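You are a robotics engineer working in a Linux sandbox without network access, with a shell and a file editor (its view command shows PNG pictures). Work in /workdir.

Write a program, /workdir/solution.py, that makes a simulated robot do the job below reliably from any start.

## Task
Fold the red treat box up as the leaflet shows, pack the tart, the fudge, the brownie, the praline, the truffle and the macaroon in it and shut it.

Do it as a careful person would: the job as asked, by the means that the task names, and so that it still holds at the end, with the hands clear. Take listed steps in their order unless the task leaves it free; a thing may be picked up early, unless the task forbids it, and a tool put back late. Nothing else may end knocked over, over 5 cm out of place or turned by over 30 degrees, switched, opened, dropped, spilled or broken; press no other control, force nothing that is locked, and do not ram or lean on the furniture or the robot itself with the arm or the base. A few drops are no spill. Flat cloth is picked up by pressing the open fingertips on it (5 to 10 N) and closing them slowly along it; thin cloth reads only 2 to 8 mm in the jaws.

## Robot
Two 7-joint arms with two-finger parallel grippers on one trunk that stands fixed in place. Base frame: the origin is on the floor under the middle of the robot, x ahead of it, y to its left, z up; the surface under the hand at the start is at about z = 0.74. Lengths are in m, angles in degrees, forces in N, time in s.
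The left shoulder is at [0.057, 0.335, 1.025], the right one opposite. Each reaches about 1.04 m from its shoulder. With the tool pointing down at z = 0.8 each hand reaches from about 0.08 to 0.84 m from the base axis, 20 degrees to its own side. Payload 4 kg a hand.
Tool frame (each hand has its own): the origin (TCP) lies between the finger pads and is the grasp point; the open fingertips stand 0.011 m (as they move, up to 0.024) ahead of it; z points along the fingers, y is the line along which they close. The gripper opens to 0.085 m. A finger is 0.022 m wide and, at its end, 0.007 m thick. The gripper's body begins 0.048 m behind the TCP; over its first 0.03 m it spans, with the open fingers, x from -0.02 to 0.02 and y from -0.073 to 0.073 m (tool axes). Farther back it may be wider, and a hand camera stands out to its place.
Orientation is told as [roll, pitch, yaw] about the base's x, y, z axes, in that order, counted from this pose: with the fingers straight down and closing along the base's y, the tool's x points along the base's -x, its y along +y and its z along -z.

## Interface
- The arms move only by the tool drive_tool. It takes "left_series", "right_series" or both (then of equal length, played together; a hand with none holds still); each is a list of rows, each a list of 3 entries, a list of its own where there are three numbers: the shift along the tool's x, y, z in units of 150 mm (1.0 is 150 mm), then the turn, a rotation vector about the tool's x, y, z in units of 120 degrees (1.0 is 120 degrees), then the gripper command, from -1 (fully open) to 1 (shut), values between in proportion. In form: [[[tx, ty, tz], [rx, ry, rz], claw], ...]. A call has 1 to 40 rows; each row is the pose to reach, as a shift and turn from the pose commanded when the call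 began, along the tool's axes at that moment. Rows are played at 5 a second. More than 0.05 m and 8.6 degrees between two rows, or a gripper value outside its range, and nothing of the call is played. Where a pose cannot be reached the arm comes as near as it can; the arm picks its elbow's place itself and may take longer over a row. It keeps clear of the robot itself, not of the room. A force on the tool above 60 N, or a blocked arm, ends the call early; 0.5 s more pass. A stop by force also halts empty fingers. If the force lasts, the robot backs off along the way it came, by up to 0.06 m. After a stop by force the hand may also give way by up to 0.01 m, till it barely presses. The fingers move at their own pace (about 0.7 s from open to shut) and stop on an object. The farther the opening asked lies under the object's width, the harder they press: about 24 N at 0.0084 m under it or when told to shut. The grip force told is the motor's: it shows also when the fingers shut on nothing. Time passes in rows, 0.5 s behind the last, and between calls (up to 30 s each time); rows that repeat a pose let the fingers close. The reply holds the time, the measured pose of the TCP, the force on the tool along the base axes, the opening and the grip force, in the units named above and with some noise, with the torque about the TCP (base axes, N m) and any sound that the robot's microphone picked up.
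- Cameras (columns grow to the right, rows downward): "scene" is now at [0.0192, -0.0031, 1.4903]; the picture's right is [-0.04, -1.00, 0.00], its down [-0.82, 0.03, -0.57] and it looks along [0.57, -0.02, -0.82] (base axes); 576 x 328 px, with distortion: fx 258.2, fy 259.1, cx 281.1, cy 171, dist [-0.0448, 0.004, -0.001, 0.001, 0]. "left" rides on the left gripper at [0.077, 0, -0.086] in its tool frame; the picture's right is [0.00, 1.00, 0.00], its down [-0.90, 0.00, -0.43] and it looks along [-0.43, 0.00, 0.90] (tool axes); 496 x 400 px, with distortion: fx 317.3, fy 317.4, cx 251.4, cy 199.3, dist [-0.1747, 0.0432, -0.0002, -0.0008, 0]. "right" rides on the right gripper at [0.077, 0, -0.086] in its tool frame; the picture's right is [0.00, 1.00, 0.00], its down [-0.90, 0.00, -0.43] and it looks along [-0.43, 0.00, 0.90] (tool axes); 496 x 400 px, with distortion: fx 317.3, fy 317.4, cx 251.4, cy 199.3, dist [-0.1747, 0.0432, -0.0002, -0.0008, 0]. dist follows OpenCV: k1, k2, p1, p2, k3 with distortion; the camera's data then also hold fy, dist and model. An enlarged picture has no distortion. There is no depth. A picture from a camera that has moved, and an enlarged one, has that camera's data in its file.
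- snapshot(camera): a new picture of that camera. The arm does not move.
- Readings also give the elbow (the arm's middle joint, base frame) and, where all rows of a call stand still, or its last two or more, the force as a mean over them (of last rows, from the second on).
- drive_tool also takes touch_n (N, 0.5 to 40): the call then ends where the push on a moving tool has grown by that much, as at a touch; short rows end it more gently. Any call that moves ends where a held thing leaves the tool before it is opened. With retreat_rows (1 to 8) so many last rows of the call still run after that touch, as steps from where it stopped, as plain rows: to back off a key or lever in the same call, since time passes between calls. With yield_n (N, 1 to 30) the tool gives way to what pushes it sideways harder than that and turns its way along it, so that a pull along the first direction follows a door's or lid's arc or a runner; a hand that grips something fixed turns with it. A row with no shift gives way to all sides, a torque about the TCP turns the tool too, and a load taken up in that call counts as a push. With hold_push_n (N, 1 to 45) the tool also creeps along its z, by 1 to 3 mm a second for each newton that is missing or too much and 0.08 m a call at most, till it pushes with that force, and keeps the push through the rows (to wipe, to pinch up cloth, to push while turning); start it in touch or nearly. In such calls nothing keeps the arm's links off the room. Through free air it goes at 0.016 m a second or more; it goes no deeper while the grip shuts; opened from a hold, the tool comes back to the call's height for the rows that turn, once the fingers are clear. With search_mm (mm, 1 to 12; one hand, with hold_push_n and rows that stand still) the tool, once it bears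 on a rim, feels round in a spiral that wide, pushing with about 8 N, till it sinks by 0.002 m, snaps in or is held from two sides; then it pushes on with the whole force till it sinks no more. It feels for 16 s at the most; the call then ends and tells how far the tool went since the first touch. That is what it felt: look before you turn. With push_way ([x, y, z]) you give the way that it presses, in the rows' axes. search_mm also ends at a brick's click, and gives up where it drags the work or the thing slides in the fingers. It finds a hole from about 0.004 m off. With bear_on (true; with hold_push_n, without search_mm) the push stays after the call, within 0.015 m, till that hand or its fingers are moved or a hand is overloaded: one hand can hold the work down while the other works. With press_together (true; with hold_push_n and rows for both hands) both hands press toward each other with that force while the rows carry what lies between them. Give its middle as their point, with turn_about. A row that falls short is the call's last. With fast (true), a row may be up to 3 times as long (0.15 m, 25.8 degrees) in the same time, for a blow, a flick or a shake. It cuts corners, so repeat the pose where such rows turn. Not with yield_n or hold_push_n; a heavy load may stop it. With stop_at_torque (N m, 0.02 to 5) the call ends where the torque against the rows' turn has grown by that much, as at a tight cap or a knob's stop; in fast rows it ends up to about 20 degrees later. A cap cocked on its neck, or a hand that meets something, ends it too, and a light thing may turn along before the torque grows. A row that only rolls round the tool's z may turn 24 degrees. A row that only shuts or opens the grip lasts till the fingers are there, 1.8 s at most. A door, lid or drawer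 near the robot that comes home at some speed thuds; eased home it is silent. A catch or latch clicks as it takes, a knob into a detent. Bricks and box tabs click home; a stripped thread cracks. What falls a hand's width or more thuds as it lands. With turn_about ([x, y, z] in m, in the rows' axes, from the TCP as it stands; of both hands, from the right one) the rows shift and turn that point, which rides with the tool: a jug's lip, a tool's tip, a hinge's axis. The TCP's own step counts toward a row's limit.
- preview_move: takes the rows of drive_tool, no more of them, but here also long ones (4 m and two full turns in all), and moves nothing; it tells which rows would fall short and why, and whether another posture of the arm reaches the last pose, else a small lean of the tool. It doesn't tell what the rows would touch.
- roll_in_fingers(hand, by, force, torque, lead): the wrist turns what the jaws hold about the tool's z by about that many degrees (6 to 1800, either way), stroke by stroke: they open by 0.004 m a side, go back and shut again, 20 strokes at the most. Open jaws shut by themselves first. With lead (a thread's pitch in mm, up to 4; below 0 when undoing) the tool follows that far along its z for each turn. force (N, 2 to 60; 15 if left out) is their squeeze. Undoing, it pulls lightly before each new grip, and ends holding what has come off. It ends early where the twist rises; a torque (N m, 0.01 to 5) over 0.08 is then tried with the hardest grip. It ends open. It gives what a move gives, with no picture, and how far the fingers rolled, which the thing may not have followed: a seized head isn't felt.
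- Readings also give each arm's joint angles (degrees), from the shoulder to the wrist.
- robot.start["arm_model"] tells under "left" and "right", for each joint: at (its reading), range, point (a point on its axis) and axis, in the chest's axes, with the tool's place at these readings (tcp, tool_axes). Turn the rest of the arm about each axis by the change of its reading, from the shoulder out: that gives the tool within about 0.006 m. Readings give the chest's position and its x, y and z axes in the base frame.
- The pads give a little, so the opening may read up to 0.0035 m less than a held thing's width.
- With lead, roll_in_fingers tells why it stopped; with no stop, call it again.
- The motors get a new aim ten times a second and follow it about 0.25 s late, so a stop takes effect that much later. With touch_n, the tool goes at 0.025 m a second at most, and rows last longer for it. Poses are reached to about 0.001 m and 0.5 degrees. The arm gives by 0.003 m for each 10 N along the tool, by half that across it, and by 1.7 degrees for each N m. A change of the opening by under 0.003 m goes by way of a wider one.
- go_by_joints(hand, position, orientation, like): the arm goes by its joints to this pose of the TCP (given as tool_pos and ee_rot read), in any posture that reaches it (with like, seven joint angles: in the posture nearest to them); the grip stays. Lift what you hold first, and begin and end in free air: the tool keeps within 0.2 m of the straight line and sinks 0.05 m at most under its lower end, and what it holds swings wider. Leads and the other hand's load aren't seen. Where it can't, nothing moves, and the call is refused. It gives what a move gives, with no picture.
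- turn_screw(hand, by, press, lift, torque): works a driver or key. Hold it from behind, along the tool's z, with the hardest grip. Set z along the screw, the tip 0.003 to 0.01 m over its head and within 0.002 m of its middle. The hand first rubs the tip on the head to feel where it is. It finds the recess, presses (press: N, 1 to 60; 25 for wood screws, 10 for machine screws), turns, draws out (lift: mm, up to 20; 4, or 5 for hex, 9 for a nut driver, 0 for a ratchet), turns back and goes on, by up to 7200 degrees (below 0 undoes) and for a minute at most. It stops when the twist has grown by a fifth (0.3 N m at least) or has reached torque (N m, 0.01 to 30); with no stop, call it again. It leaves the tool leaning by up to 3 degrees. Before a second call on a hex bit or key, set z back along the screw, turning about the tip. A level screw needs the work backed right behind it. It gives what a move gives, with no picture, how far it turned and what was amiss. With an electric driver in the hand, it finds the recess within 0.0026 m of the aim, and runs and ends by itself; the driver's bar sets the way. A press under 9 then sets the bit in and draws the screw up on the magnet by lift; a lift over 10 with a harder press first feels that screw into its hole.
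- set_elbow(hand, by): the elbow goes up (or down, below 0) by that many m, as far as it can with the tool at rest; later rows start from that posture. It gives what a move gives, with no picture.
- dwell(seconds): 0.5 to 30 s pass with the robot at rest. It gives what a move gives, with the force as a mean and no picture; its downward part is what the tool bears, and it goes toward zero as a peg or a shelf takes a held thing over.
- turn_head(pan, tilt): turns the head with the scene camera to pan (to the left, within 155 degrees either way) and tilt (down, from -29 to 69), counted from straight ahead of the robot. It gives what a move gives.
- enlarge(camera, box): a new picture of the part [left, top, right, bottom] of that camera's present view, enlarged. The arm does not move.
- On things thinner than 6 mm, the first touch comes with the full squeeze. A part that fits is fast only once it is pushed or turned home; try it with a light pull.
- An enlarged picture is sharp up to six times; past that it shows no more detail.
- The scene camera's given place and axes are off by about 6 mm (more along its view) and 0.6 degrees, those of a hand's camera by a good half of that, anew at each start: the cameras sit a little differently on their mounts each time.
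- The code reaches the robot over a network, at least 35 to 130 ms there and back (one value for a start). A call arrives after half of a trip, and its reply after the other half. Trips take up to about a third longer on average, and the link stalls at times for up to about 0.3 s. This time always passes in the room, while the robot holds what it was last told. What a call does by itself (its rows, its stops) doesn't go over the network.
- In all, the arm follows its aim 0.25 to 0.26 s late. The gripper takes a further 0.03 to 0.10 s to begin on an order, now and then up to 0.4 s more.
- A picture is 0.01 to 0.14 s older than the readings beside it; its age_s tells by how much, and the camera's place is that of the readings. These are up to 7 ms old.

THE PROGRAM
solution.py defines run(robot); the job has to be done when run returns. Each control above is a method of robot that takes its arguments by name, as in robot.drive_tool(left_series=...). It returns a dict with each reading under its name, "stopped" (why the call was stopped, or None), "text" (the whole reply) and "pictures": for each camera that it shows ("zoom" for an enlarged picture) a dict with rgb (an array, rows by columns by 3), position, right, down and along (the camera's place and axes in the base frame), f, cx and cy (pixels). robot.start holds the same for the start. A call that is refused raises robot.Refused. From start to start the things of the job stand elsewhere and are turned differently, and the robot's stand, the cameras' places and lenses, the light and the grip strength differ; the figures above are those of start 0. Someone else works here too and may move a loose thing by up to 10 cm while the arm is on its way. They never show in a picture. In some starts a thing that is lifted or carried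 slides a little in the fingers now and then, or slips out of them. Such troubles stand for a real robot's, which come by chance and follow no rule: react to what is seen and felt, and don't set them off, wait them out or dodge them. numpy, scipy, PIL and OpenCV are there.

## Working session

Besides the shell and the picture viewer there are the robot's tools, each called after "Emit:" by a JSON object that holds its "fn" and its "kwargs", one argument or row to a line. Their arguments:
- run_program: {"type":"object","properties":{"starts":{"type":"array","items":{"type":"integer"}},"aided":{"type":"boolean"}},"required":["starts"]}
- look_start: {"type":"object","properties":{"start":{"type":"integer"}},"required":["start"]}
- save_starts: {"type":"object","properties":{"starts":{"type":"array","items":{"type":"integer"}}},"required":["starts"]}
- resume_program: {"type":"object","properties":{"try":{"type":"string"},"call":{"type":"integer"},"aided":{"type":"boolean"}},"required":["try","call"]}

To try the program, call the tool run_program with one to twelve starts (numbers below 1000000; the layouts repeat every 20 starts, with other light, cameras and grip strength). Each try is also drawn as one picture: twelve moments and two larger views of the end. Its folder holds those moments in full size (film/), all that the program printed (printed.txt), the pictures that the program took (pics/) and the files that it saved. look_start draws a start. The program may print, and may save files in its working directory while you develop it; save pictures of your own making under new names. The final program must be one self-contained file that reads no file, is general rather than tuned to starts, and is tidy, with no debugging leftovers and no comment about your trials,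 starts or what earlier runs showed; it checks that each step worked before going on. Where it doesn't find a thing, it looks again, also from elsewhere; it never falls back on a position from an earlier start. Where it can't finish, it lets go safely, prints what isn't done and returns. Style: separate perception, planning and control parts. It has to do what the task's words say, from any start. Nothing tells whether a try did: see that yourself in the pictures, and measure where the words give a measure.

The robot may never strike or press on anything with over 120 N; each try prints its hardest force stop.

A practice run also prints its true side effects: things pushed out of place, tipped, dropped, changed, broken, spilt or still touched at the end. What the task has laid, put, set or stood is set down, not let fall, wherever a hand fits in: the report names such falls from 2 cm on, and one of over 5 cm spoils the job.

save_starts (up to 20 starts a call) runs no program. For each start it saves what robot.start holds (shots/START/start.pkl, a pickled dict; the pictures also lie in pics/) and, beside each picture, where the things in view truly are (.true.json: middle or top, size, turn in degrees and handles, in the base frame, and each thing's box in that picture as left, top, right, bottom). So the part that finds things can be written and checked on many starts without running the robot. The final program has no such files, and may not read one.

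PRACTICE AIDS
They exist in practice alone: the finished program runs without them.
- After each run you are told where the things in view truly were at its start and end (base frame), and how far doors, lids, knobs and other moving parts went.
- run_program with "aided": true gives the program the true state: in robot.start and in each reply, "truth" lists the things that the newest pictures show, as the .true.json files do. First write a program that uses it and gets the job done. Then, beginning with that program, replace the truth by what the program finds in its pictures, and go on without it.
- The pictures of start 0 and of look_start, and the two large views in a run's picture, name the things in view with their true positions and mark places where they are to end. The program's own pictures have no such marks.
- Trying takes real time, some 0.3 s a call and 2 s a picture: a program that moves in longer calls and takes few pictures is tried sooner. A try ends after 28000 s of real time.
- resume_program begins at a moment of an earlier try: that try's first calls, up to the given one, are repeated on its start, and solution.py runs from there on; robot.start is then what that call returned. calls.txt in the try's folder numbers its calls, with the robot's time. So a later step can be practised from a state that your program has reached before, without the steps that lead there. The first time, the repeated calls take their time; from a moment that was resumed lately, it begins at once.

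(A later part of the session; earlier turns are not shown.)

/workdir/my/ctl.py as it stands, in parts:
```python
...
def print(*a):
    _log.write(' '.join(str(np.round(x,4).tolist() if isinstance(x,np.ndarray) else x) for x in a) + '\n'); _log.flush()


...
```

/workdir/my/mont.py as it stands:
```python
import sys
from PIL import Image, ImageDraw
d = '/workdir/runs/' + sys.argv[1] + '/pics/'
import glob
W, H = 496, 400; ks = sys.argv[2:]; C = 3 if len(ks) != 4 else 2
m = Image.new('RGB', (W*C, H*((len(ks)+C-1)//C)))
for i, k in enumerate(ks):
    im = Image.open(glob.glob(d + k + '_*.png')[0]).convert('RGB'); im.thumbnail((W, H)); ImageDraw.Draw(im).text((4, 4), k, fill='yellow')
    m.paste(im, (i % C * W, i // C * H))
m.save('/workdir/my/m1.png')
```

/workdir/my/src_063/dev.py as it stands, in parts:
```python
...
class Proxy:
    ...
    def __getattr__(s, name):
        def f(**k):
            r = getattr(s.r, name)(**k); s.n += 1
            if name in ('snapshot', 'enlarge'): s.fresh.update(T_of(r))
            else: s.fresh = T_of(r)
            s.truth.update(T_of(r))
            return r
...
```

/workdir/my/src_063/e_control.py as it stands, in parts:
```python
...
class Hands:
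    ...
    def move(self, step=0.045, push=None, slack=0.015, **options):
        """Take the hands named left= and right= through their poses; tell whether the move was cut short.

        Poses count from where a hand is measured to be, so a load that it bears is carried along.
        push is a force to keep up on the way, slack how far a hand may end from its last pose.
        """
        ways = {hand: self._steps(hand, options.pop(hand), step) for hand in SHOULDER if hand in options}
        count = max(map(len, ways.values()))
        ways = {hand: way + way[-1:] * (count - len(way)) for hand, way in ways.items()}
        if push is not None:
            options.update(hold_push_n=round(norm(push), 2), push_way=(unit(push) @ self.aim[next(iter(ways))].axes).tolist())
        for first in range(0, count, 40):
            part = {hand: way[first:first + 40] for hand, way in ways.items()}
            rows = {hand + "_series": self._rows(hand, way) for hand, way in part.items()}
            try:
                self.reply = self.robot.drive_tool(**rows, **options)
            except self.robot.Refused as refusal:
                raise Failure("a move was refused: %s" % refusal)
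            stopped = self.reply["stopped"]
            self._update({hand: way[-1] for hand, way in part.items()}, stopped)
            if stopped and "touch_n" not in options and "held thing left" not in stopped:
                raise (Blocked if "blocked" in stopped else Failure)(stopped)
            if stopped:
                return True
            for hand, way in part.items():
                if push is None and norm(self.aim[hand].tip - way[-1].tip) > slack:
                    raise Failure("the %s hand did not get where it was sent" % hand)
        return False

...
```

View /workdir/my/m2.png

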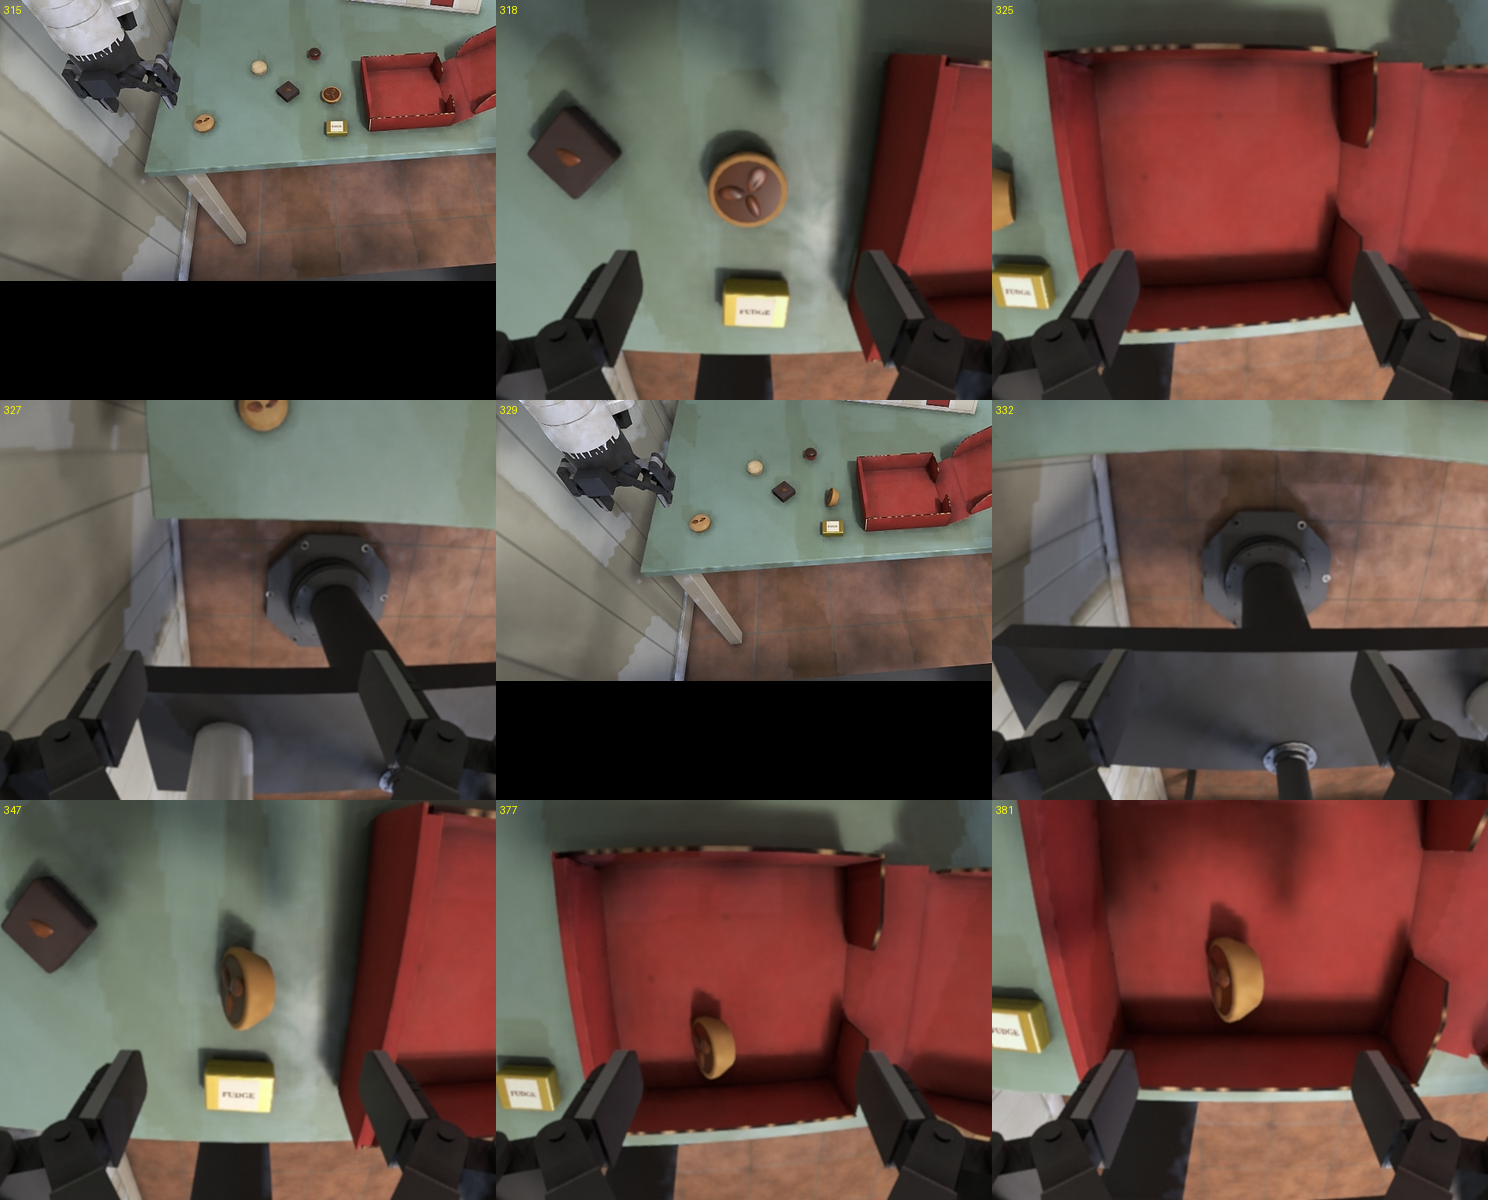

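View /workdir/my/m1.png

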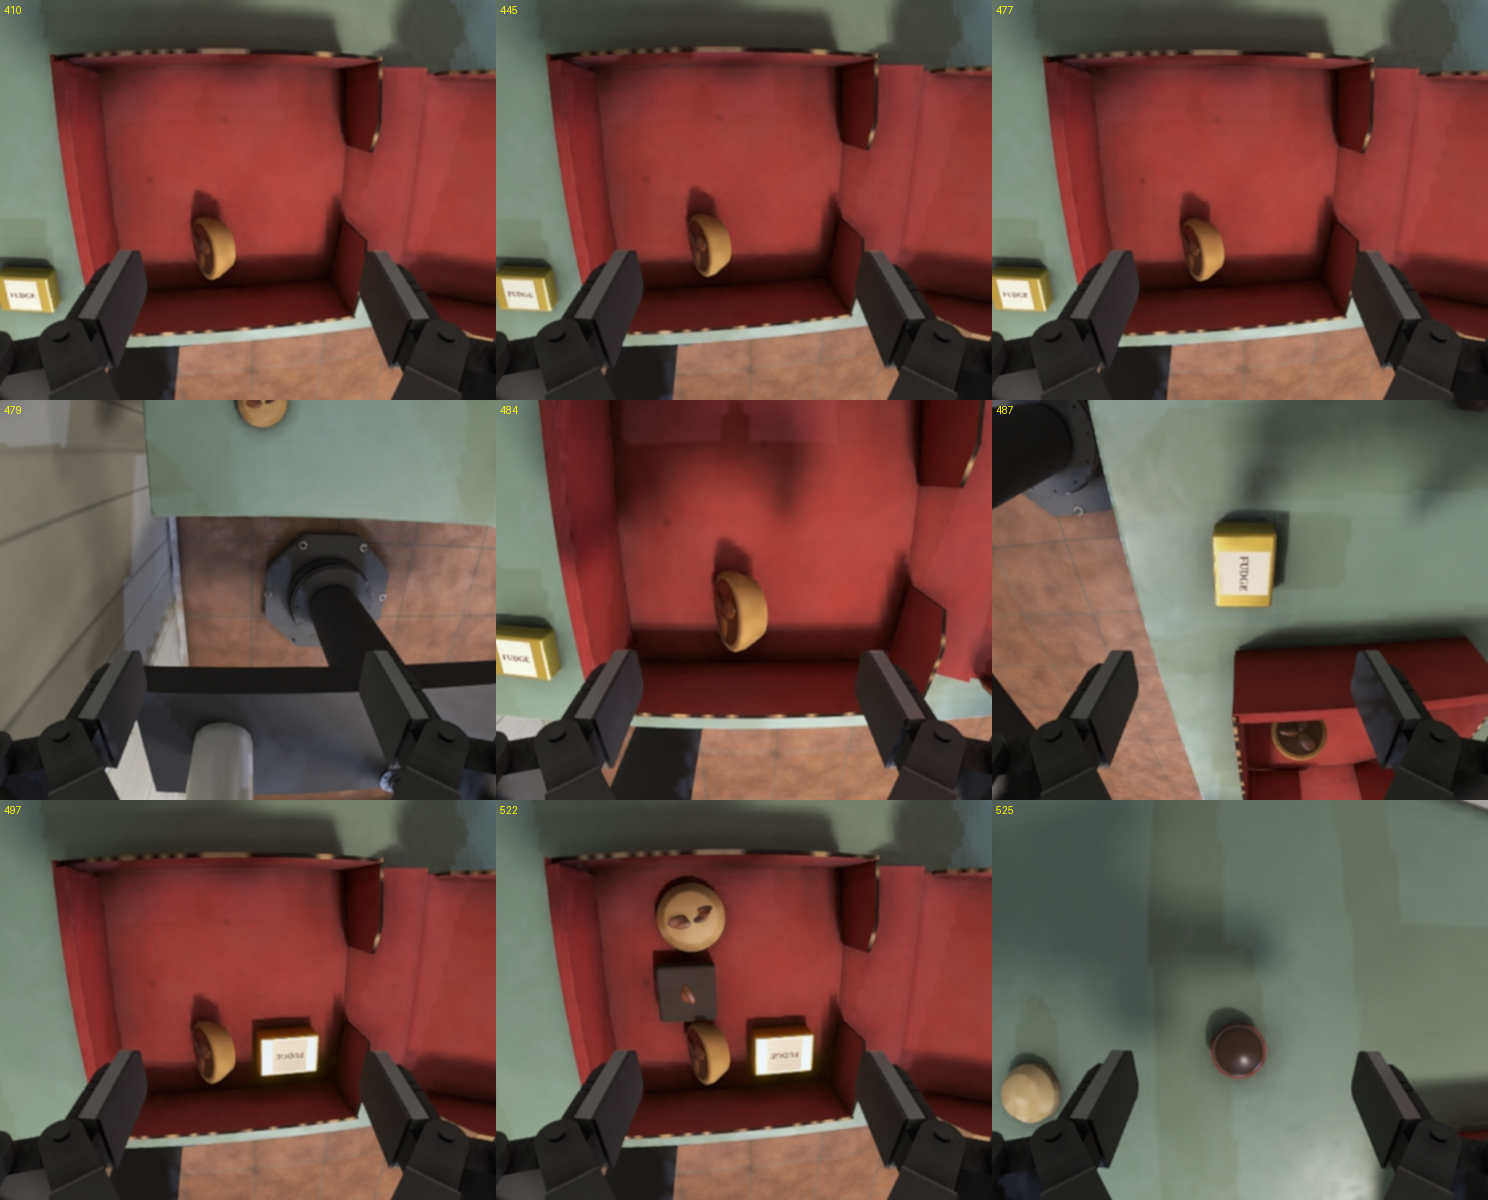

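```bash
cd /workdir && python3 my/mont.py 064_start9004 006 008 014 015 032 033 044 045 055; sed -n 1,56p runs/064_start9004/calls.txt | sed 's/drive_tool/d/; s/snapshot/S/; s/enlarge/E/; s/ s / /' | tr '\n' ';'; ls runs/064_start9004/film
```

```text
1 5.9 go_by_joints;2 14.8 go_by_joints;3 15.9 turn_head;4 16.0 S;5 16.4 E;6 16.7 E;7 20.2 d;8 20.2 S;9 20.3 S;10 23.1 d;11 23.1 S;12 23.2 S;13 24.4 d;14 26.0 d;15 29.9 d;16 31.3 d;17 32.6 d;18 33.8 d;19 34.9 d;20 36.1 set_elbow;21 40.3 d;22 41.4 d;23 43.7 d;24 46.9 d;25 46.9 S;26 47.0 E;27 47.1 S;28 50.5 d;29 51.9 d;30 53.2 d;31 56.0 d;32 57.4 d;33 58.7 d;34 60.1 d;35 60.1 S;36 60.3 E;37 62.9 d;38 64.2 d;39 65.6 d;40 67.8 d;41 69.1 d;42 70.5 d;43 72.6 d;44 72.6 S;45 72.8 E;46 75.4 d;47 75.4 E;48 75.5 S;49 77.0 d;50 77.1 E;51 78.6 d;52 79.9 d;53 81.3 d;54 82.1 d;55 84.8 d;56 86.5 d;00_0s.png
01_23s.png
02_59s.png
03_73s.png
04_97s.png
05_141s.png
06_178s.png
07_253s.png
08_314s.png
09_391s.png
10_539s.png
11_587s.png
```

View /workdir/my/m1.png

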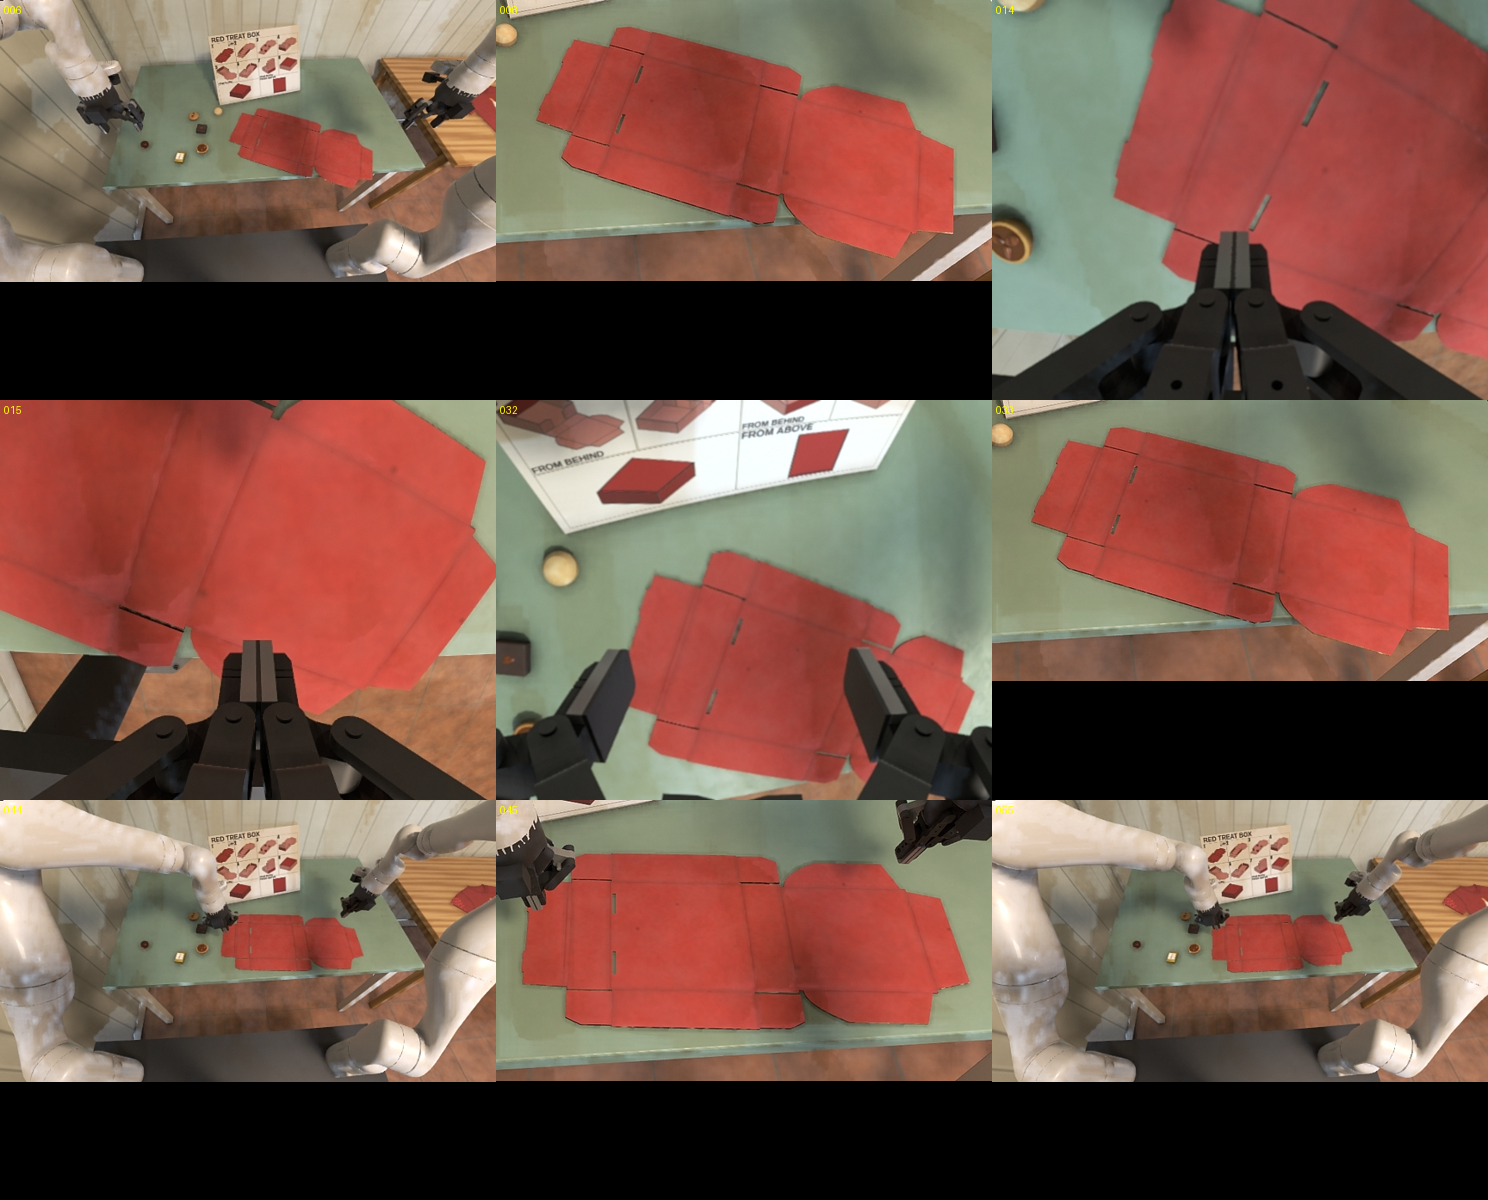

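View /workdir/runs/064_start9004/film.png

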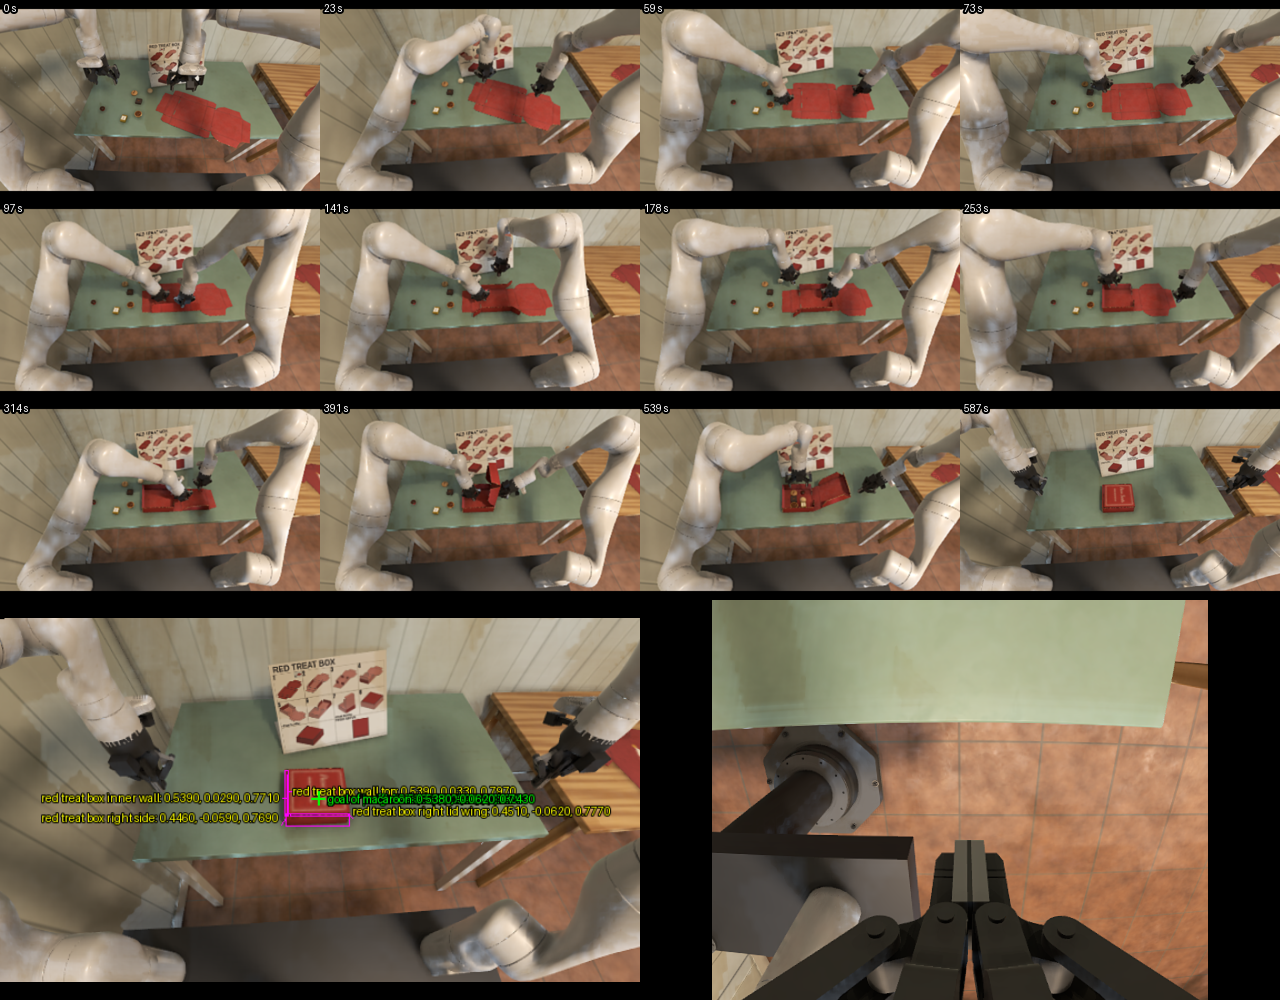

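```bash
cd /workdir && cat src/mk.sh my/all.sh; src/mk.sh "['find_blank','slide_blank']"
```

```text
#!/bin/bash
# usage: mk.sh "python list of steps" [step run_dir[@call]...]
cd /workdir
cat src/a_*.py src/b_*.py src/c_*.py src/d_*.py src/e_*.py src/f_*.py src/dev.py > solution.py
[ -f my/extra.py ] && cat my/extra.py >> solution.py
steps=$1; step=$2; shift; shift; S=""
for a in "$@"; do
  d=${a%@*}; st=$step; [[ $d == *:* ]] && st=${d#*:} && d=${d%:*}
  R=$(grep "'step': '$st'" runs/$d/states.txt | head -1); n=$(echo $R | grep -o "'n': [0-9]*" | cut -c6-)
  if [[ $a == *@* ]]; then n=${a#*@}; R="dict($R, n=$n, aim={})"; fi
  t=$(awk -v n=$n '$1==n{print $2}' runs/$d/calls.txt); echo "resume $d call $n t $t"; S="$S ($t, $R),"
done
printf "\n\ndef run(robot):\n    S = [%s]\n    dev_run(robot, $steps, min(S, key=lambda s: abs(s[0] - robot.start['time']))[1] if S else None)\n" "$S" >> solution.py
python3 -m py_compile solution.py
ALL="['find_blank','slide_blank','fold_sides','fold_ears','fold_front','fold_wings','raise_back','pack','shut_lid']"
```

Emit:
{"fn": "run_program", "kwargs": {
  "starts": [9004],
  "aided": true
}}

```text
start 9004: the program ran to its end; ended at 48 s after 31 calls; force stops 0; side effects: none; picture: runs/069_start9004/film.png
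truly, at the start (base frame, m): red treat box middle [0.539, -0.223, 0.741], turned 157.0 degrees; tart middle [0.503, 0.116, 0.749], turned 174.0 degrees; red treat box inside top [0.538, -0.225, 0.743], turned 157.0 degrees; fudge middle [0.469, 0.205, 0.749], turned -11.0 degrees; brownie middle [0.612, 0.124, 0.749], turned 81.0 degrees; praline middle [0.691, 0.165, 0.748], turned 125.0 degrees; truffle middle [0.542, 0.362, 0.753], turned -44.0 degrees; macaroon middle [0.714, 0.051, 0.752], turned -96.0 degrees; red treat box right side middle [0.429, -0.176, 0.741], turned to 0.0 degrees (shut 90.0, open 0.0); red treat box right front ear middle [0.478, -0.064, 0.741], turned to -0.0 degrees (shut 90.0, open 0.0); red treat box front wall middle [0.588, -0.109, 0.741], turned to -0.0 degrees (shut 90.0, open 0.0); red treat box wall top middle [0.6, -0.081, 0.741], turned to -0.0 degrees (shut 90.0, open 0.0); red treat box inner wall middle [0.612, -0.053, 0.741], turned to -0.0 degrees (shut 90.0, open 0.0); red treat box right back ear middle [0.381, -0.289, 0.741], turned to 0.0 degrees (shut 90.0, open 0.0); red treat box back wall middle [0.489, -0.337, 0.741], turned to -0.0 degrees (shut 90.0, open 0.0); red treat box left side middle [0.648, -0.271, 0.741], turned to -0.0 degrees (shut 90.0, open 0.0)
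truly, at the end (base frame, m): red treat box middle [0.536, -0.173, 0.742], turned 178.0 degrees; tart middle [0.503, 0.116, 0.749], turned 174.0 degrees; red treat box inside top [0.536, -0.175, 0.743], turned 178.0 degrees; fudge middle [0.469, 0.205, 0.749], turned -11.0 degrees; brownie middle [0.612, 0.124, 0.749], turned 81.0 degrees; praline middle [0.691, 0.165, 0.748], turned 125.0 degrees; truffle middle [0.542, 0.362, 0.753], turned -44.0 degrees; macaroon middle [0.714, 0.051, 0.752], turned -96.0 degrees; red treat box inner wall middle [0.541, 0.012, 0.741], turned to 0.2 degrees (shut 90.0, open 0.0); red treat box wall top middle [0.54, -0.018, 0.742], turned to -0.2 degrees (shut 90.0, open 0.0); red treat box lid middle [0.529, -0.416, 0.741], turned to 0.0 degrees (shut 90.0, open 0.0); red treat box front wall middle [0.539, -0.049, 0.742], turned to 0.0 degrees (shut 90.0, open 0.0); red treat box lid flap middle [0.526, -0.531, 0.742], turned to 0.3 degrees (shut 90.0, open 0.0); red treat box right lid wing middle [0.42, -0.417, 0.742], turned to 0.6 degrees (shut 90.0, open 0.0); red treat box right front ear middle [0.42, -0.047, 0.742], turned to 0.1 degrees (shut 90.0, open 0.0); red treat box left lid wing middle [0.638, -0.423, 0.742], turned to 0.4 degrees (shut 90.0, open 0.0)
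truly, parts that move: red treat box right side turns from 90 (shut) to 0 (open) degrees: 0 at the start, 0 to 0 on the way, 0 at the end; red treat box right front ear turns from 90 (shut) to 0 (open) degrees: -0 at the start, -0 to 0.1 on the way, 0.1 at the end; red treat box front wall turns from 90 (shut) to 0 (open) degrees: -0 at the start, -0 to -0 on the way, 0 at the end; red treat box wall top turns from 90 (shut) to 0 (open) degrees: -0 at the start, -0.2 to -0 on the way, -0.2 at the end; red treat box inner wall turns from 90 (shut) to 0 (open) degrees: -0 at the start, -0 to 0.2 on the way, 0.2 at the end; red treat box right back ear turns from 90 (shut) to 0 (open) degrees: 0 at the start, 0 to 0 on the way, 0 at the end; red treat box back wall turns from 90 (shut) to 0 (open) degrees: -0 at the start, -0 to -0 on the way, -0 at the end; red treat box left side turns from 90 (shut) to 0 (open) degrees: -0 at the start, -0 to -0 on the way, -0 at the end
```

```bash
cd /workdir && cut -c1-260 runs/069_start9004/log.txt; sed -n 10,24p runs/069_start9004/calls.txt; grep -n "def bearable" -B1 -A14 src/d_planning.py; grep -n "def lean_in_reach" -A25 src/d_planning.py; cat runs/064_start9004/pics/014_left.json runs/069_start9004/pics/014_left.json
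```

```text
STEP find_blank #0 t0 at 500,-150,740 0.0 J -15,23,-39,84,14,79,155 6,22,-34,82,12,80,140
  find_blank #1 t6 L(-12,389,294)F(-1,-1,0)w85.1g0 R(-140,-400,283)F(1,-0,-0)w85.4g0 |  box(39,-73,-23)
  find_blank #2 t15 L(-100,440,283)F(1,-0,1)w85.1g0 R(-140,-400,283)F(1,-1,1)w85.4g0 |  box(39,-73,-23)
  find_blank #3 t16 L(-100,440,283)F(0,-1,-0)w85.1g0 R(-140,-400,283)F(0,1,-1)w85.4g0 |  box(39,-73,-23)
  look_over_blank #7 t20 L(-3,120,218)F(1,1,0) R(-1,-189,222)F(0,0,0) |  box(12,-6,0)
  look_over_blank #10 t23 L(2,121,131)F(0,0,-1) R(1,-190,128)F(-1,0,0) |  box(12,-6,0)
  look_over_blank #13 t24 L(2,121,131)F(1,0,-0) R(0,-190,21)F(1,1,-0) |  box(12,-6,0)
  touch #14 t25 L(2,121,131)F(0,0,-0) R(1,-191,3)F(-1,-1,3) |  box(12,-6,0) stopped in row 1 (right hand): the force on the tool changed by as much as was asked; the commanded pose now lies on the row's line, as far along as the tool got
STEP slide_blank #14 t25 at 539,-224,740 -23.4 J 36,61,-14,35,12,85,-44 -8,38,1,115,-1,27,10
  drag #15 t28 L(-0,179,5)F(-0,-0,1) R(-1,-281,5)F(0,-0,-0) |  box(0,-0,0)
  press #16 t30 L(-0,180,4)F(1,-1,10) R(-0,-281,3)F(2,2,21) |  box(0,-0,0)
  press #17 t31 L(-0,180,4)F(1,-1,15) R(-0,-281,3)F(1,1,20) |  box(0,-0,0)
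  drag #18 t34 L(-120,203,4)F(5,-0,19) R(98,-204,4)F(-6,-6,20) |  box(-19,41,18)
  press #19 t36 L(-121,203,4)F(1,1,4) R(99,-203,5)F(-1,0,0) |  box(-19,42,18)
  drag #20 t37 L(-121,202,116)F(-0,-1,0) R(97,-204,121)F(-1,-0,-0) |  box(-19,42,18)
  drag #23 t39 L(0,181,5)F(0,-0,0) R(1,-278,5)F(-1,-1,1) |  box(-0,1,-0)
  press #24 t41 L(0,181,4)F(2,-1,11) R(0,-278,4)F(1,2,18) |  box(-0,1,-0)
  press #25 t42 L(0,181,4)F(-1,-1,17) R(0,-278,4)F(1,3,17) |  box(-0,1,-0)
  drag #26 t44 L(-32,189,4)F(7,-0,15) R(13,-274,4)F(-7,-4,19) |  box(-3,6,3)
  press #27 t46 L(-33,189,4)F(1,1,6) R(15,-272,5)F(-1,1,0) |  box(-3,6,3)
  press #28 t47 L(-32,189,5)F(1,-1,1) R(15,-272,5)F(1,-0,0) |  box(-3,6,3)
  drag #29 t48 L(-31,188,119)F(1,-1,-1) R(13,-270,121)F(0,0,0) |  box(-3,6,3)
STEP END #31 t48 at 536,-174,740 -1.6 J 19,36,-20,91,12,42,-43 -28,31,-8,99,-10,47,28
DONE t48 at 536,-174,740 -1.6
10 22.6 s drive_tool
11 22.6 s snapshot
12 22.7 s snapshot
13 23.8 s drive_tool
14 25.4 s drive_tool
15 28.5 s drive_tool
16 29.9 s drive_tool
17 31.2 s drive_tool
18 34.2 s drive_tool
19 35.6 s drive_tool
20 37.1 s drive_tool
21 37.1 s snapshot
22 37.3 s enlarge
23 39.2 s drive_tool
24 40.6 s drive_tool
26-
27:def bearable(hand, pose):
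28-    """How hard an arm can bear down at a pose; stretched out, it gives too much."""
29-    return float(np.interp(norm((pose.tip - SHOULDER[hand])[:2]), [0.6, 0.79, 0.87, 0.93], [32, 27, 20, 17]))
30-
31-
32-def tip_droop(lean):
33-    """How much lower than its middle a leaning fingertip's corner is."""
34-    return HALF_FINGER * sind(abs(lean[0])) + 0.0075 * sind(abs(lean[1]))
35-
36-
37-def choose_work_place(table, frame):
38-    """Where the blank lies on the table, in reach of both hands and with room for them; None if it lies well."""
39-    needs = [(*point[:2], 0.012) for panel in PANELS.values() for point in panel.rim[::12]]
40-    needs += [(-0.163, 0.03, 0.010), (0.0, 0.232, 0.024), (0.18, 0.15, 0.005)]
41-    needs = np.array(needs + [(0.215, y, 0.008) for y in np.linspace(-0.28, 0.06, 6)])
10:def lean_in_reach(hand, frame, points, lean=(0, 0), ease=(1.0, 1.0), others=()):
11-    """The lean nearest to the wished one at which a hand reaches these points and keeps off the other hand's poses.
12-
13-    ease weighs a change along x and y.
14-    """
15-    extra = np.stack(np.meshgrid(*[np.arange(-30.0, 31.0)] * 2), axis=-1).reshape(-1, 2)
16-    tilts = np.radians(extra + lean)
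17-    size = np.linalg.norm(tilts, axis=1, keepdims=True)
18-    ups = frame.way(np.hstack([tilts * np.sinc(size / np.pi), np.cos(size)]))
19-    wrists = frame.point(np.atleast_2d(points))[:, None] + ups * (WRIST_TO_TCP + tip_reach(0))
20-    spans = np.linalg.norm(wrists - SHOULDER[hand], axis=-1)
21-    misses = np.abs(spans - np.clip(spans, *WRIST_RANGE)).max(axis=0)
22-    for other in others:
23-        misses += np.maximum(WRISTS_APART - np.linalg.norm(wrists - other.wrist, axis=-1), 0).max(axis=0) / 5
24-    return extra[np.argmin(misses * 5000 + np.linalg.norm(extra / ease, axis=1))] + lean
25-
26-
27-def bearable(hand, pose):
28-    """How hard an arm can bear down at a pose; stretched out, it gives too much."""
29-    return float(np.interp(norm((pose.tip - SHOULDER[hand])[:2]), [0.6, 0.79, 0.87, 0.93], [32, 27, 20, 17]))
30-
31-
32-def tip_droop(lean):
33-    """How much lower than its middle a leaning fingertip's corner is."""
34-    return HALF_FINGER * sind(abs(lean[0])) + 0.0075 * sind(abs(lean[1]))
35-
{"position": [0.6555, -0.1034, 0.9793], "right": [0.0016, -1.0, 0.0017], "down": [-0.9021, -0.0007, 0.4316], "along": [-0.4316, -0.0022, -0.9021], "f": 317.3, "cx": 251.4, "cy": 199.3, "fy": 317.4, "dist": [-0.1747, 0.0432, -0.0002, -0.0008, 0], "model": "radial", "age_s": 0.09}{"position": [0.6565, -0.1042, 0.98], "right": [0.0001, -1.0, -0.0023], "down": [-0.9026, -0.0011, 0.4305], "along": [-0.4305, 0.0021, -0.9026], "f": 317.3, "cx": 251.4, "cy": 199.3, "fy": 317.4, "dist": [-0.1747, 0.0432, -0.0002, -0.0008, 0], "model": "radial", "age_s": 0.096}
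```

```bash
cd /workdir && cat > solution.py <<'E'
def run(robot):
    print(robot.start["text"])
E
```

```text
(no output)
```

Emit:
{"fn": "resume_program", "kwargs": {
  "try": "064_start9004",
  "call": 15
}}

```text
start 9004: the program ran to its end; ended at 30 s after 0 calls; force stops 0; side effects: treats inner is still touched; picture: runs/070_start9004/film.png
truly, at the start (base frame, m): red treat box middle [0.539, -0.223, 0.741], turned 157.0 degrees; tart middle [0.503, 0.116, 0.749], turned 174.0 degrees; red treat box inside top [0.538, -0.225, 0.743], turned 157.0 degrees; fudge middle [0.469, 0.205, 0.749], turned -11.0 degrees; brownie middle [0.612, 0.124, 0.749], turned 81.0 degrees; praline middle [0.691, 0.165, 0.748], turned 125.0 degrees; truffle middle [0.542, 0.362, 0.753], turned -44.0 degrees; macaroon middle [0.714, 0.051, 0.752], turned -96.0 degrees; red treat box right side middle [0.429, -0.176, 0.741], turned to 0.0 degrees (shut 90.0, open 0.0); red treat box right front ear middle [0.478, -0.064, 0.741], turned to -0.0 degrees (shut 90.0, open 0.0); red treat box front wall middle [0.588, -0.109, 0.741], turned to -0.0 degrees (shut 90.0, open 0.0); red treat box wall top middle [0.6, -0.081, 0.741], turned to -0.0 degrees (shut 90.0, open 0.0); red treat box inner wall middle [0.612, -0.053, 0.741], turned to -0.0 degrees (shut 90.0, open 0.0); red treat box right back ear middle [0.381, -0.289, 0.741], turned to 0.0 degrees (shut 90.0, open 0.0); red treat box back wall middle [0.489, -0.337, 0.741], turned to -0.0 degrees (shut 90.0, open 0.0); red treat box left side middle [0.648, -0.271, 0.741], turned to -0.0 degrees (shut 90.0, open 0.0)
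truly, at the end (base frame, m): red treat box middle [0.538, -0.224, 0.741], turned 157.0 degrees; tart middle [0.503, 0.116, 0.749], turned 174.0 degrees; red treat box inside top [0.538, -0.225, 0.743], turned 157.0 degrees; fudge middle [0.469, 0.205, 0.749], turned -11.0 degrees; brownie middle [0.612, 0.124, 0.749], turned 81.0 degrees; praline middle [0.691, 0.165, 0.748], turned 125.0 degrees; truffle middle [0.542, 0.362, 0.753], turned -44.0 degrees; macaroon middle [0.714, 0.051, 0.752], turned -96.0 degrees; red treat box inner wall middle [0.612, -0.053, 0.741], turned to 0.0 degrees (shut 90.0, open 0.0); red treat box wall top middle [0.6, -0.081, 0.741], turned to -0.0 degrees (shut 90.0, open 0.0); red treat box lid middle [0.442, -0.447, 0.741], turned to -0.0 degrees (shut 90.0, open 0.0); red treat box front wall middle [0.588, -0.11, 0.741], turned to -0.0 degrees (shut 90.0, open 0.0); red treat box lid flap middle [0.396, -0.552, 0.741], turned to -0.0 degrees (shut 90.0, open 0.0); red treat box right lid wing middle [0.34, -0.407, 0.742], turned to 0.0 degrees (shut 90.0, open 0.0); red treat box left lid wing middle [0.54, -0.494, 0.742], turned to 0.0 degrees (shut 90.0, open 0.0); red treat box right front ear middle [0.478, -0.064, 0.742], turned to 0.0 degrees (shut 90.0, open 0.0)
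truly, parts that move: red treat box right side turns from 90 (shut) to 0 (open) degrees: 0 at the start, 0 to 0 on the way, 0 at the end; red treat box right front ear turns from 90 (shut) to 0 (open) degrees: -0 at the start, -0 to -0 on the way, 0 at the end; red treat box front wall turns from 90 (shut) to 0 (open) degrees: -0 at the start, -0 to -0 on the way, -0 at the end; red treat box wall top turns from 90 (shut) to 0 (open) degrees: -0 at the start, -0 to -0 on the way, -0 at the end; red treat box inner wall turns from 90 (shut) to 0 (open) degrees: -0 at the start, -0 to -0 on the way, 0 at the end; red treat box right back ear turns from 90 (shut) to 0 (open) degrees: 0 at the start, 0 to 0 on the way, 0 at the end; red treat box back wall turns from 90 (shut) to 0 (open) degrees: -0 at the start, -0 to -0 on the way, -0 at the end; red treat box left side turns from 90 (shut) to 0 (open) degrees: -0 at the start, -0 to -0 on the way, -0 at the end
time: 29.9
left_tool_pos: [0.6054, -0.0557, 0.7683]
left_ee_rot: [10.1, 8.1, -179.3]
left_force: [0.9, 0.8, 0.7]
left_wrist_torque: [-0.01, 0.05, 0.03]
left_gripper_width: 0.0
left_grip_force: 31.2
left_joint angles: [25.4, 57.8, -16.3, 70.0, 14.7, 41.7, -42.7]
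left_elbow: [0.3818, 0.1826, 1.2514]
right_tool_pos: [0.4248, -0.4848, 0.7691]
right_ee_rot: [-9.7, 6.0, 179.6]
right_force: [-0.4, -0.8, 0.0]
right_wrist_torque: [-0.01, -0.01, 0.01]
right_gripper_width: 0.0002
right_grip_force: 31.9
right_joint angles: [-40.5, 38.7, -11.9, 116.7, -9.5, 25.3, 39.8]
right_elbow: [0.2579, -0.5038, 1.3528]
left joints allow a turn about the tool's z of: [240.0, -170.0]
right joints allow a turn about the tool's z of: [270.0, -210.0]
chest position: [0.0001, 0.0, 1.0247]
chest axes: [[1.0, 0.0, 0.0], [0.0, 1.0, 0.0], [0.0, 0.0, 1.0]]
head pan, tilt: [-4.0, 57.0]
```

Emit:
{"fn": "resume_program", "kwargs": {
  "try": "064_start9004",
  "call": 14
}}

```text
start 9004: the program ran to its end; ended at 26 s after 0 calls; force stops 0; side effects: treats lid is still touched; picture: runs/071_start9004/film.png
truly, at the start (base frame, m): red treat box middle [0.539, -0.223, 0.741], turned 157.0 degrees; tart middle [0.503, 0.116, 0.749], turned 174.0 degrees; red treat box inside top [0.538, -0.225, 0.743], turned 157.0 degrees; fudge middle [0.469, 0.205, 0.749], turned -11.0 degrees; brownie middle [0.612, 0.124, 0.749], turned 81.0 degrees; praline middle [0.691, 0.165, 0.748], turned 125.0 degrees; truffle middle [0.542, 0.362, 0.753], turned -44.0 degrees; macaroon middle [0.714, 0.051, 0.752], turned -96.0 degrees; red treat box right side middle [0.429, -0.176, 0.741], turned to 0.0 degrees (shut 90.0, open 0.0); red treat box right front ear middle [0.478, -0.064, 0.741], turned to -0.0 degrees (shut 90.0, open 0.0); red treat box front wall middle [0.588, -0.109, 0.741], turned to -0.0 degrees (shut 90.0, open 0.0); red treat box wall top middle [0.6, -0.081, 0.741], turned to -0.0 degrees (shut 90.0, open 0.0);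 red treat box inner wall middle [0.612, -0.053, 0.741], turned to -0.0 degrees (shut 90.0, open 0.0); red treat box right back ear middle [0.381, -0.289, 0.741], turned to 0.0 degrees (shut 90.0, open 0.0); red treat box back wall middle [0.489, -0.337, 0.741], turned to -0.0 degrees (shut 90.0, open 0.0); red treat box left side middle [0.648, -0.271, 0.741], turned to -0.0 degrees (shut 90.0, open 0.0)
truly, at the end (base frame, m): red treat box middle [0.539, -0.223, 0.742], turned 157.0 degrees; tart middle [0.503, 0.116, 0.749], turned 174.0 degrees; red treat box inside top [0.538, -0.225, 0.743], turned 157.0 degrees; fudge middle [0.469, 0.205, 0.749], turned -11.0 degrees; brownie middle [0.612, 0.124, 0.749], turned 81.0 degrees; praline middle [0.691, 0.165, 0.748], turned 125.0 degrees; truffle middle [0.542, 0.362, 0.753], turned -44.0 degrees; macaroon middle [0.714, 0.051, 0.752], turned -96.0 degrees; red treat box lid middle [0.442, -0.447, 0.741], turned to 0.0 degrees (shut 90.0, open 0.0); red treat box back wall middle [0.489, -0.337, 0.741], turned to -0.0 degrees (shut 90.0, open 0.0); red treat box right lid wing middle [0.341, -0.407, 0.742], turned to 0.0 degrees (shut 90.0, open 0.0); red treat box right back ear middle [0.381, -0.289, 0.742], turned to 0.0 degrees (shut 90.0, open 0.0); red treat box left lid wing middle [0.54, -0.493, 0.742], turned to 0.0 degrees (shut 90.0, open 0.0); red treat box left back ear middle [0.599, -0.383, 0.742], turned to -0.0 degrees (shut 90.0, open 0.0); red treat box front wall middle [0.588, -0.109, 0.742], turned to 0.0 degrees (shut 90.0, open 0.0); red treat box wall top middle [0.6, -0.081, 0.742], turned to 0.0 degrees (shut 90.0, open 0.0)
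truly, parts that move: red treat box right side turns from 90 (shut) to 0 (open) degrees: 0 at the start, 0 to 0 on the way, 0 at the end; red treat box right front ear turns from 90 (shut) to 0 (open) degrees: -0 at the start, -0 to -0 on the way, -0 at the end; red treat box front wall turns from 90 (shut) to 0 (open) degrees: -0 at the start, -0 to -0 on the way, 0 at the end; red treat box wall top turns from 90 (shut) to 0 (open) degrees: -0 at the start, -0 to -0 on the way, 0 at the end; red treat box inner wall turns from 90 (shut) to 0 (open) degrees: -0 at the start, -0 to -0 on the way, -0 at the end; red treat box right back ear turns from 90 (shut) to 0 (open) degrees: 0 at the start, 0 to 0 on the way, 0 at the end; red treat box back wall turns from 90 (shut) to 0 (open) degrees: -0 at the start, -0 to -0 on the way, -0 at the end; red treat box left side turns from 90 (shut) to 0 (open) degrees: -0 at the start, -0 to -0 on the way, -0 at the end
time: 26.0
left_tool_pos: [0.5791, -0.1028, 0.8948]
left_ee_rot: [0.1, -0.1, -180.0]
left_force: [0.3, 0.3, -0.6]
left_wrist_torque: [-0.02, 0.03, 0.04]
left_gripper_width: 0.0
left_grip_force: 31.2
left_joint angles: [35.9, 60.6, -14.1, 35.7, 12.1, 84.6, -44.1]
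left_elbow: [0.3588, 0.1196, 1.2334]
right_tool_pos: [0.4558, -0.3885, 0.7667]
right_ee_rot: [-0.1, -0.1, -179.9]
right_force: [-1.3, -0.8, 3.7]
right_wrist_torque: [-0.01, 0.0, 0.0]
right_gripper_width: 0.0002
right_grip_force: 29.7
right_joint angles: [-8.2, 38.0, 0.6, 115.1, -1.1, 27.1, 9.8]
right_elbow: [0.3169, -0.3718, 1.3558]
right joints allow a turn about the tool's z of: [250.0, -230.0]
chest position: [0.0, 0.0, 1.0247]
chest axes: [[1.0, 0.0, 0.0001], [0.0, 1.0, -0.0001], [-0.0001, 0.0001, 1.0]]
head pan, tilt: [-4.0, 57.0]
stopped in row 1 (right hand): the force on the tool changed by as much as was asked; the commanded pose now lies on the row's line, as far along as the tool got
```

Emit:
{"fn": "resume_program", "kwargs": {
  "try": "064_start9004",
  "call": 16
}}

```text
start 9004: the program ran to its end; ended at 31 s after 0 calls; force stops 0; side effects: treats inner is still touched; treats lid is still touched; picture: runs/072_start9004/film.png
truly, at the start (base frame, m): red treat box middle [0.539, -0.223, 0.741], turned 157.0 degrees; tart middle [0.503, 0.116, 0.749], turned 174.0 degrees; red treat box inside top [0.538, -0.225, 0.743], turned 157.0 degrees; fudge middle [0.469, 0.205, 0.749], turned -11.0 degrees; brownie middle [0.612, 0.124, 0.749], turned 81.0 degrees; praline middle [0.691, 0.165, 0.748], turned 125.0 degrees; truffle middle [0.542, 0.362, 0.753], turned -44.0 degrees; macaroon middle [0.714, 0.051, 0.752], turned -96.0 degrees; red treat box right side middle [0.429, -0.176, 0.741], turned to 0.0 degrees (shut 90.0, open 0.0); red treat box right front ear middle [0.478, -0.064, 0.741], turned to -0.0 degrees (shut 90.0, open 0.0); red treat box front wall middle [0.588, -0.109, 0.741], turned to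 -0.0 degrees (shut 90.0, open 0.0); red treat box wall top middle [0.6, -0.081, 0.741], turned to -0.0 degrees (shut 90.0, open 0.0); red treat box inner wall middle [0.612, -0.053, 0.741], turned to -0.0 degrees (shut 90.0, open 0.0); red treat box right back ear middle [0.381, -0.289, 0.741], turned to 0.0 degrees (shut 90.0, open 0.0); red treat box back wall middle [0.489, -0.337, 0.741], turned to -0.0 degrees (shut 90.0, open 0.0); red treat box left side middle [0.648, -0.271, 0.741], turned to -0.0 degrees (shut 90.0, open 0.0)
truly, at the end (base frame, m): red treat box middle [0.538, -0.224, 0.742], turned 157.0 degrees; tart middle [0.503, 0.116, 0.749], turned 174.0 degrees; red treat box inside top [0.538, -0.225, 0.743], turned 157.0 degrees; fudge middle [0.469, 0.205, 0.749], turned -11.0 degrees; brownie middle [0.612, 0.124, 0.749], turned 81.0 degrees; praline middle [0.691, 0.165, 0.748], turned 125.0 degrees; truffle middle [0.542, 0.362, 0.753], turned -44.0 degrees; macaroon middle [0.714, 0.051, 0.752], turned -96.0 degrees; red treat box inner wall middle [0.612, -0.054, 0.741], turned to 0.1 degrees (shut 90.0, open 0.0); red treat box wall top middle [0.6, -0.081, 0.741], turned to -0.0 degrees (shut 90.0, open 0.0); red treat box lid middle [0.442, -0.447, 0.741], turned to 0.0 degrees (shut 90.0, open 0.0); red treat box front wall middle [0.588, -0.11, 0.741], turned to -0.0 degrees (shut 90.0, open 0.0); red treat box lid flap middle [0.396, -0.552, 0.741], turned to 0.1 degrees (shut 90.0, open 0.0); red treat box right lid wing middle [0.34, -0.407, 0.741], turned to 0.0 degrees (shut 90.0, open 0.0); red treat box left lid wing middle [0.54, -0.494, 0.741], turned to 0.1 degrees (shut 90.0, open 0.0); red treat box right front ear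 middle [0.478, -0.064, 0.742], turned to 0.0 degrees (shut 90.0, open 0.0)
truly, parts that move: red treat box right side turns from 90 (shut) to 0 (open) degrees: 0 at the start, 0 to 0 on the way, 0 at the end; red treat box right front ear turns from 90 (shut) to 0 (open) degrees: -0 at the start, -0 to -0 on the way, 0 at the end; red treat box front wall turns from 90 (shut) to 0 (open) degrees: -0 at the start, -0 to -0 on the way, -0 at the end; red treat box wall top turns from 90 (shut) to 0 (open) degrees: -0 at the start, -0 to -0 on the way, -0 at the end; red treat box inner wall turns from 90 (shut) to 0 (open) degrees: -0 at the start, -0 to 0.1 on the way, 0.1 at the end; red treat box right back ear turns from 90 (shut) to 0 (open) degrees: 0 at the start, 0 to 0 on the way, 0 at the end; red treat box back wall turns from 90 (shut) to 0 (open) degrees: -0 at the start, -0 to -0 on the way, -0 at the end; red treat box left side turns from 90 (shut) to 0 (open) degrees: -0 at the start, -0 to -0 on the way, -0 at the end
time: 31.3
left_tool_pos: [0.6051, -0.0557, 0.7676]
left_ee_rot: [10.7, 8.4, -179.3]
left_force: [0.0, -0.4, 11.3]
left_wrist_torque: [-0.06, 0.13, 0.04]
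left_gripper_width: 0.0
left_grip_force: 30.3
left_joint angles: [25.2, 57.6, -16.4, 70.8, 14.6, 40.6, -42.6]
left_elbow: [0.3818, 0.1836, 1.2524]
right_tool_pos: [0.4243, -0.4849, 0.767]
right_ee_rot: [-9.5, 6.4, 179.6]
right_force: [1.7, -0.1, 20.1]
right_wrist_torque: [0.05, 0.1, 0.0]
right_gripper_width: 0.0002
right_grip_force: 29.7
right_joint angles: [-40.8, 39.0, -12.1, 117.2, -9.5, 24.2, 40.1]
right_elbow: [0.2579, -0.5058, 1.3518]
left joints allow a turn about the tool's z of: [250.0, -180.0]
right joints allow a turn about the tool's z of: [270.0, -210.0]
chest position: [-0.0003, 0.0003, 1.0247]
chest axes: [[1.0, 0.0, 0.0005], [0.0, 1.0, -0.0003], [-0.0005, 0.0003, 1.0]]
head pan, tilt: [-4.0, 57.0]
```

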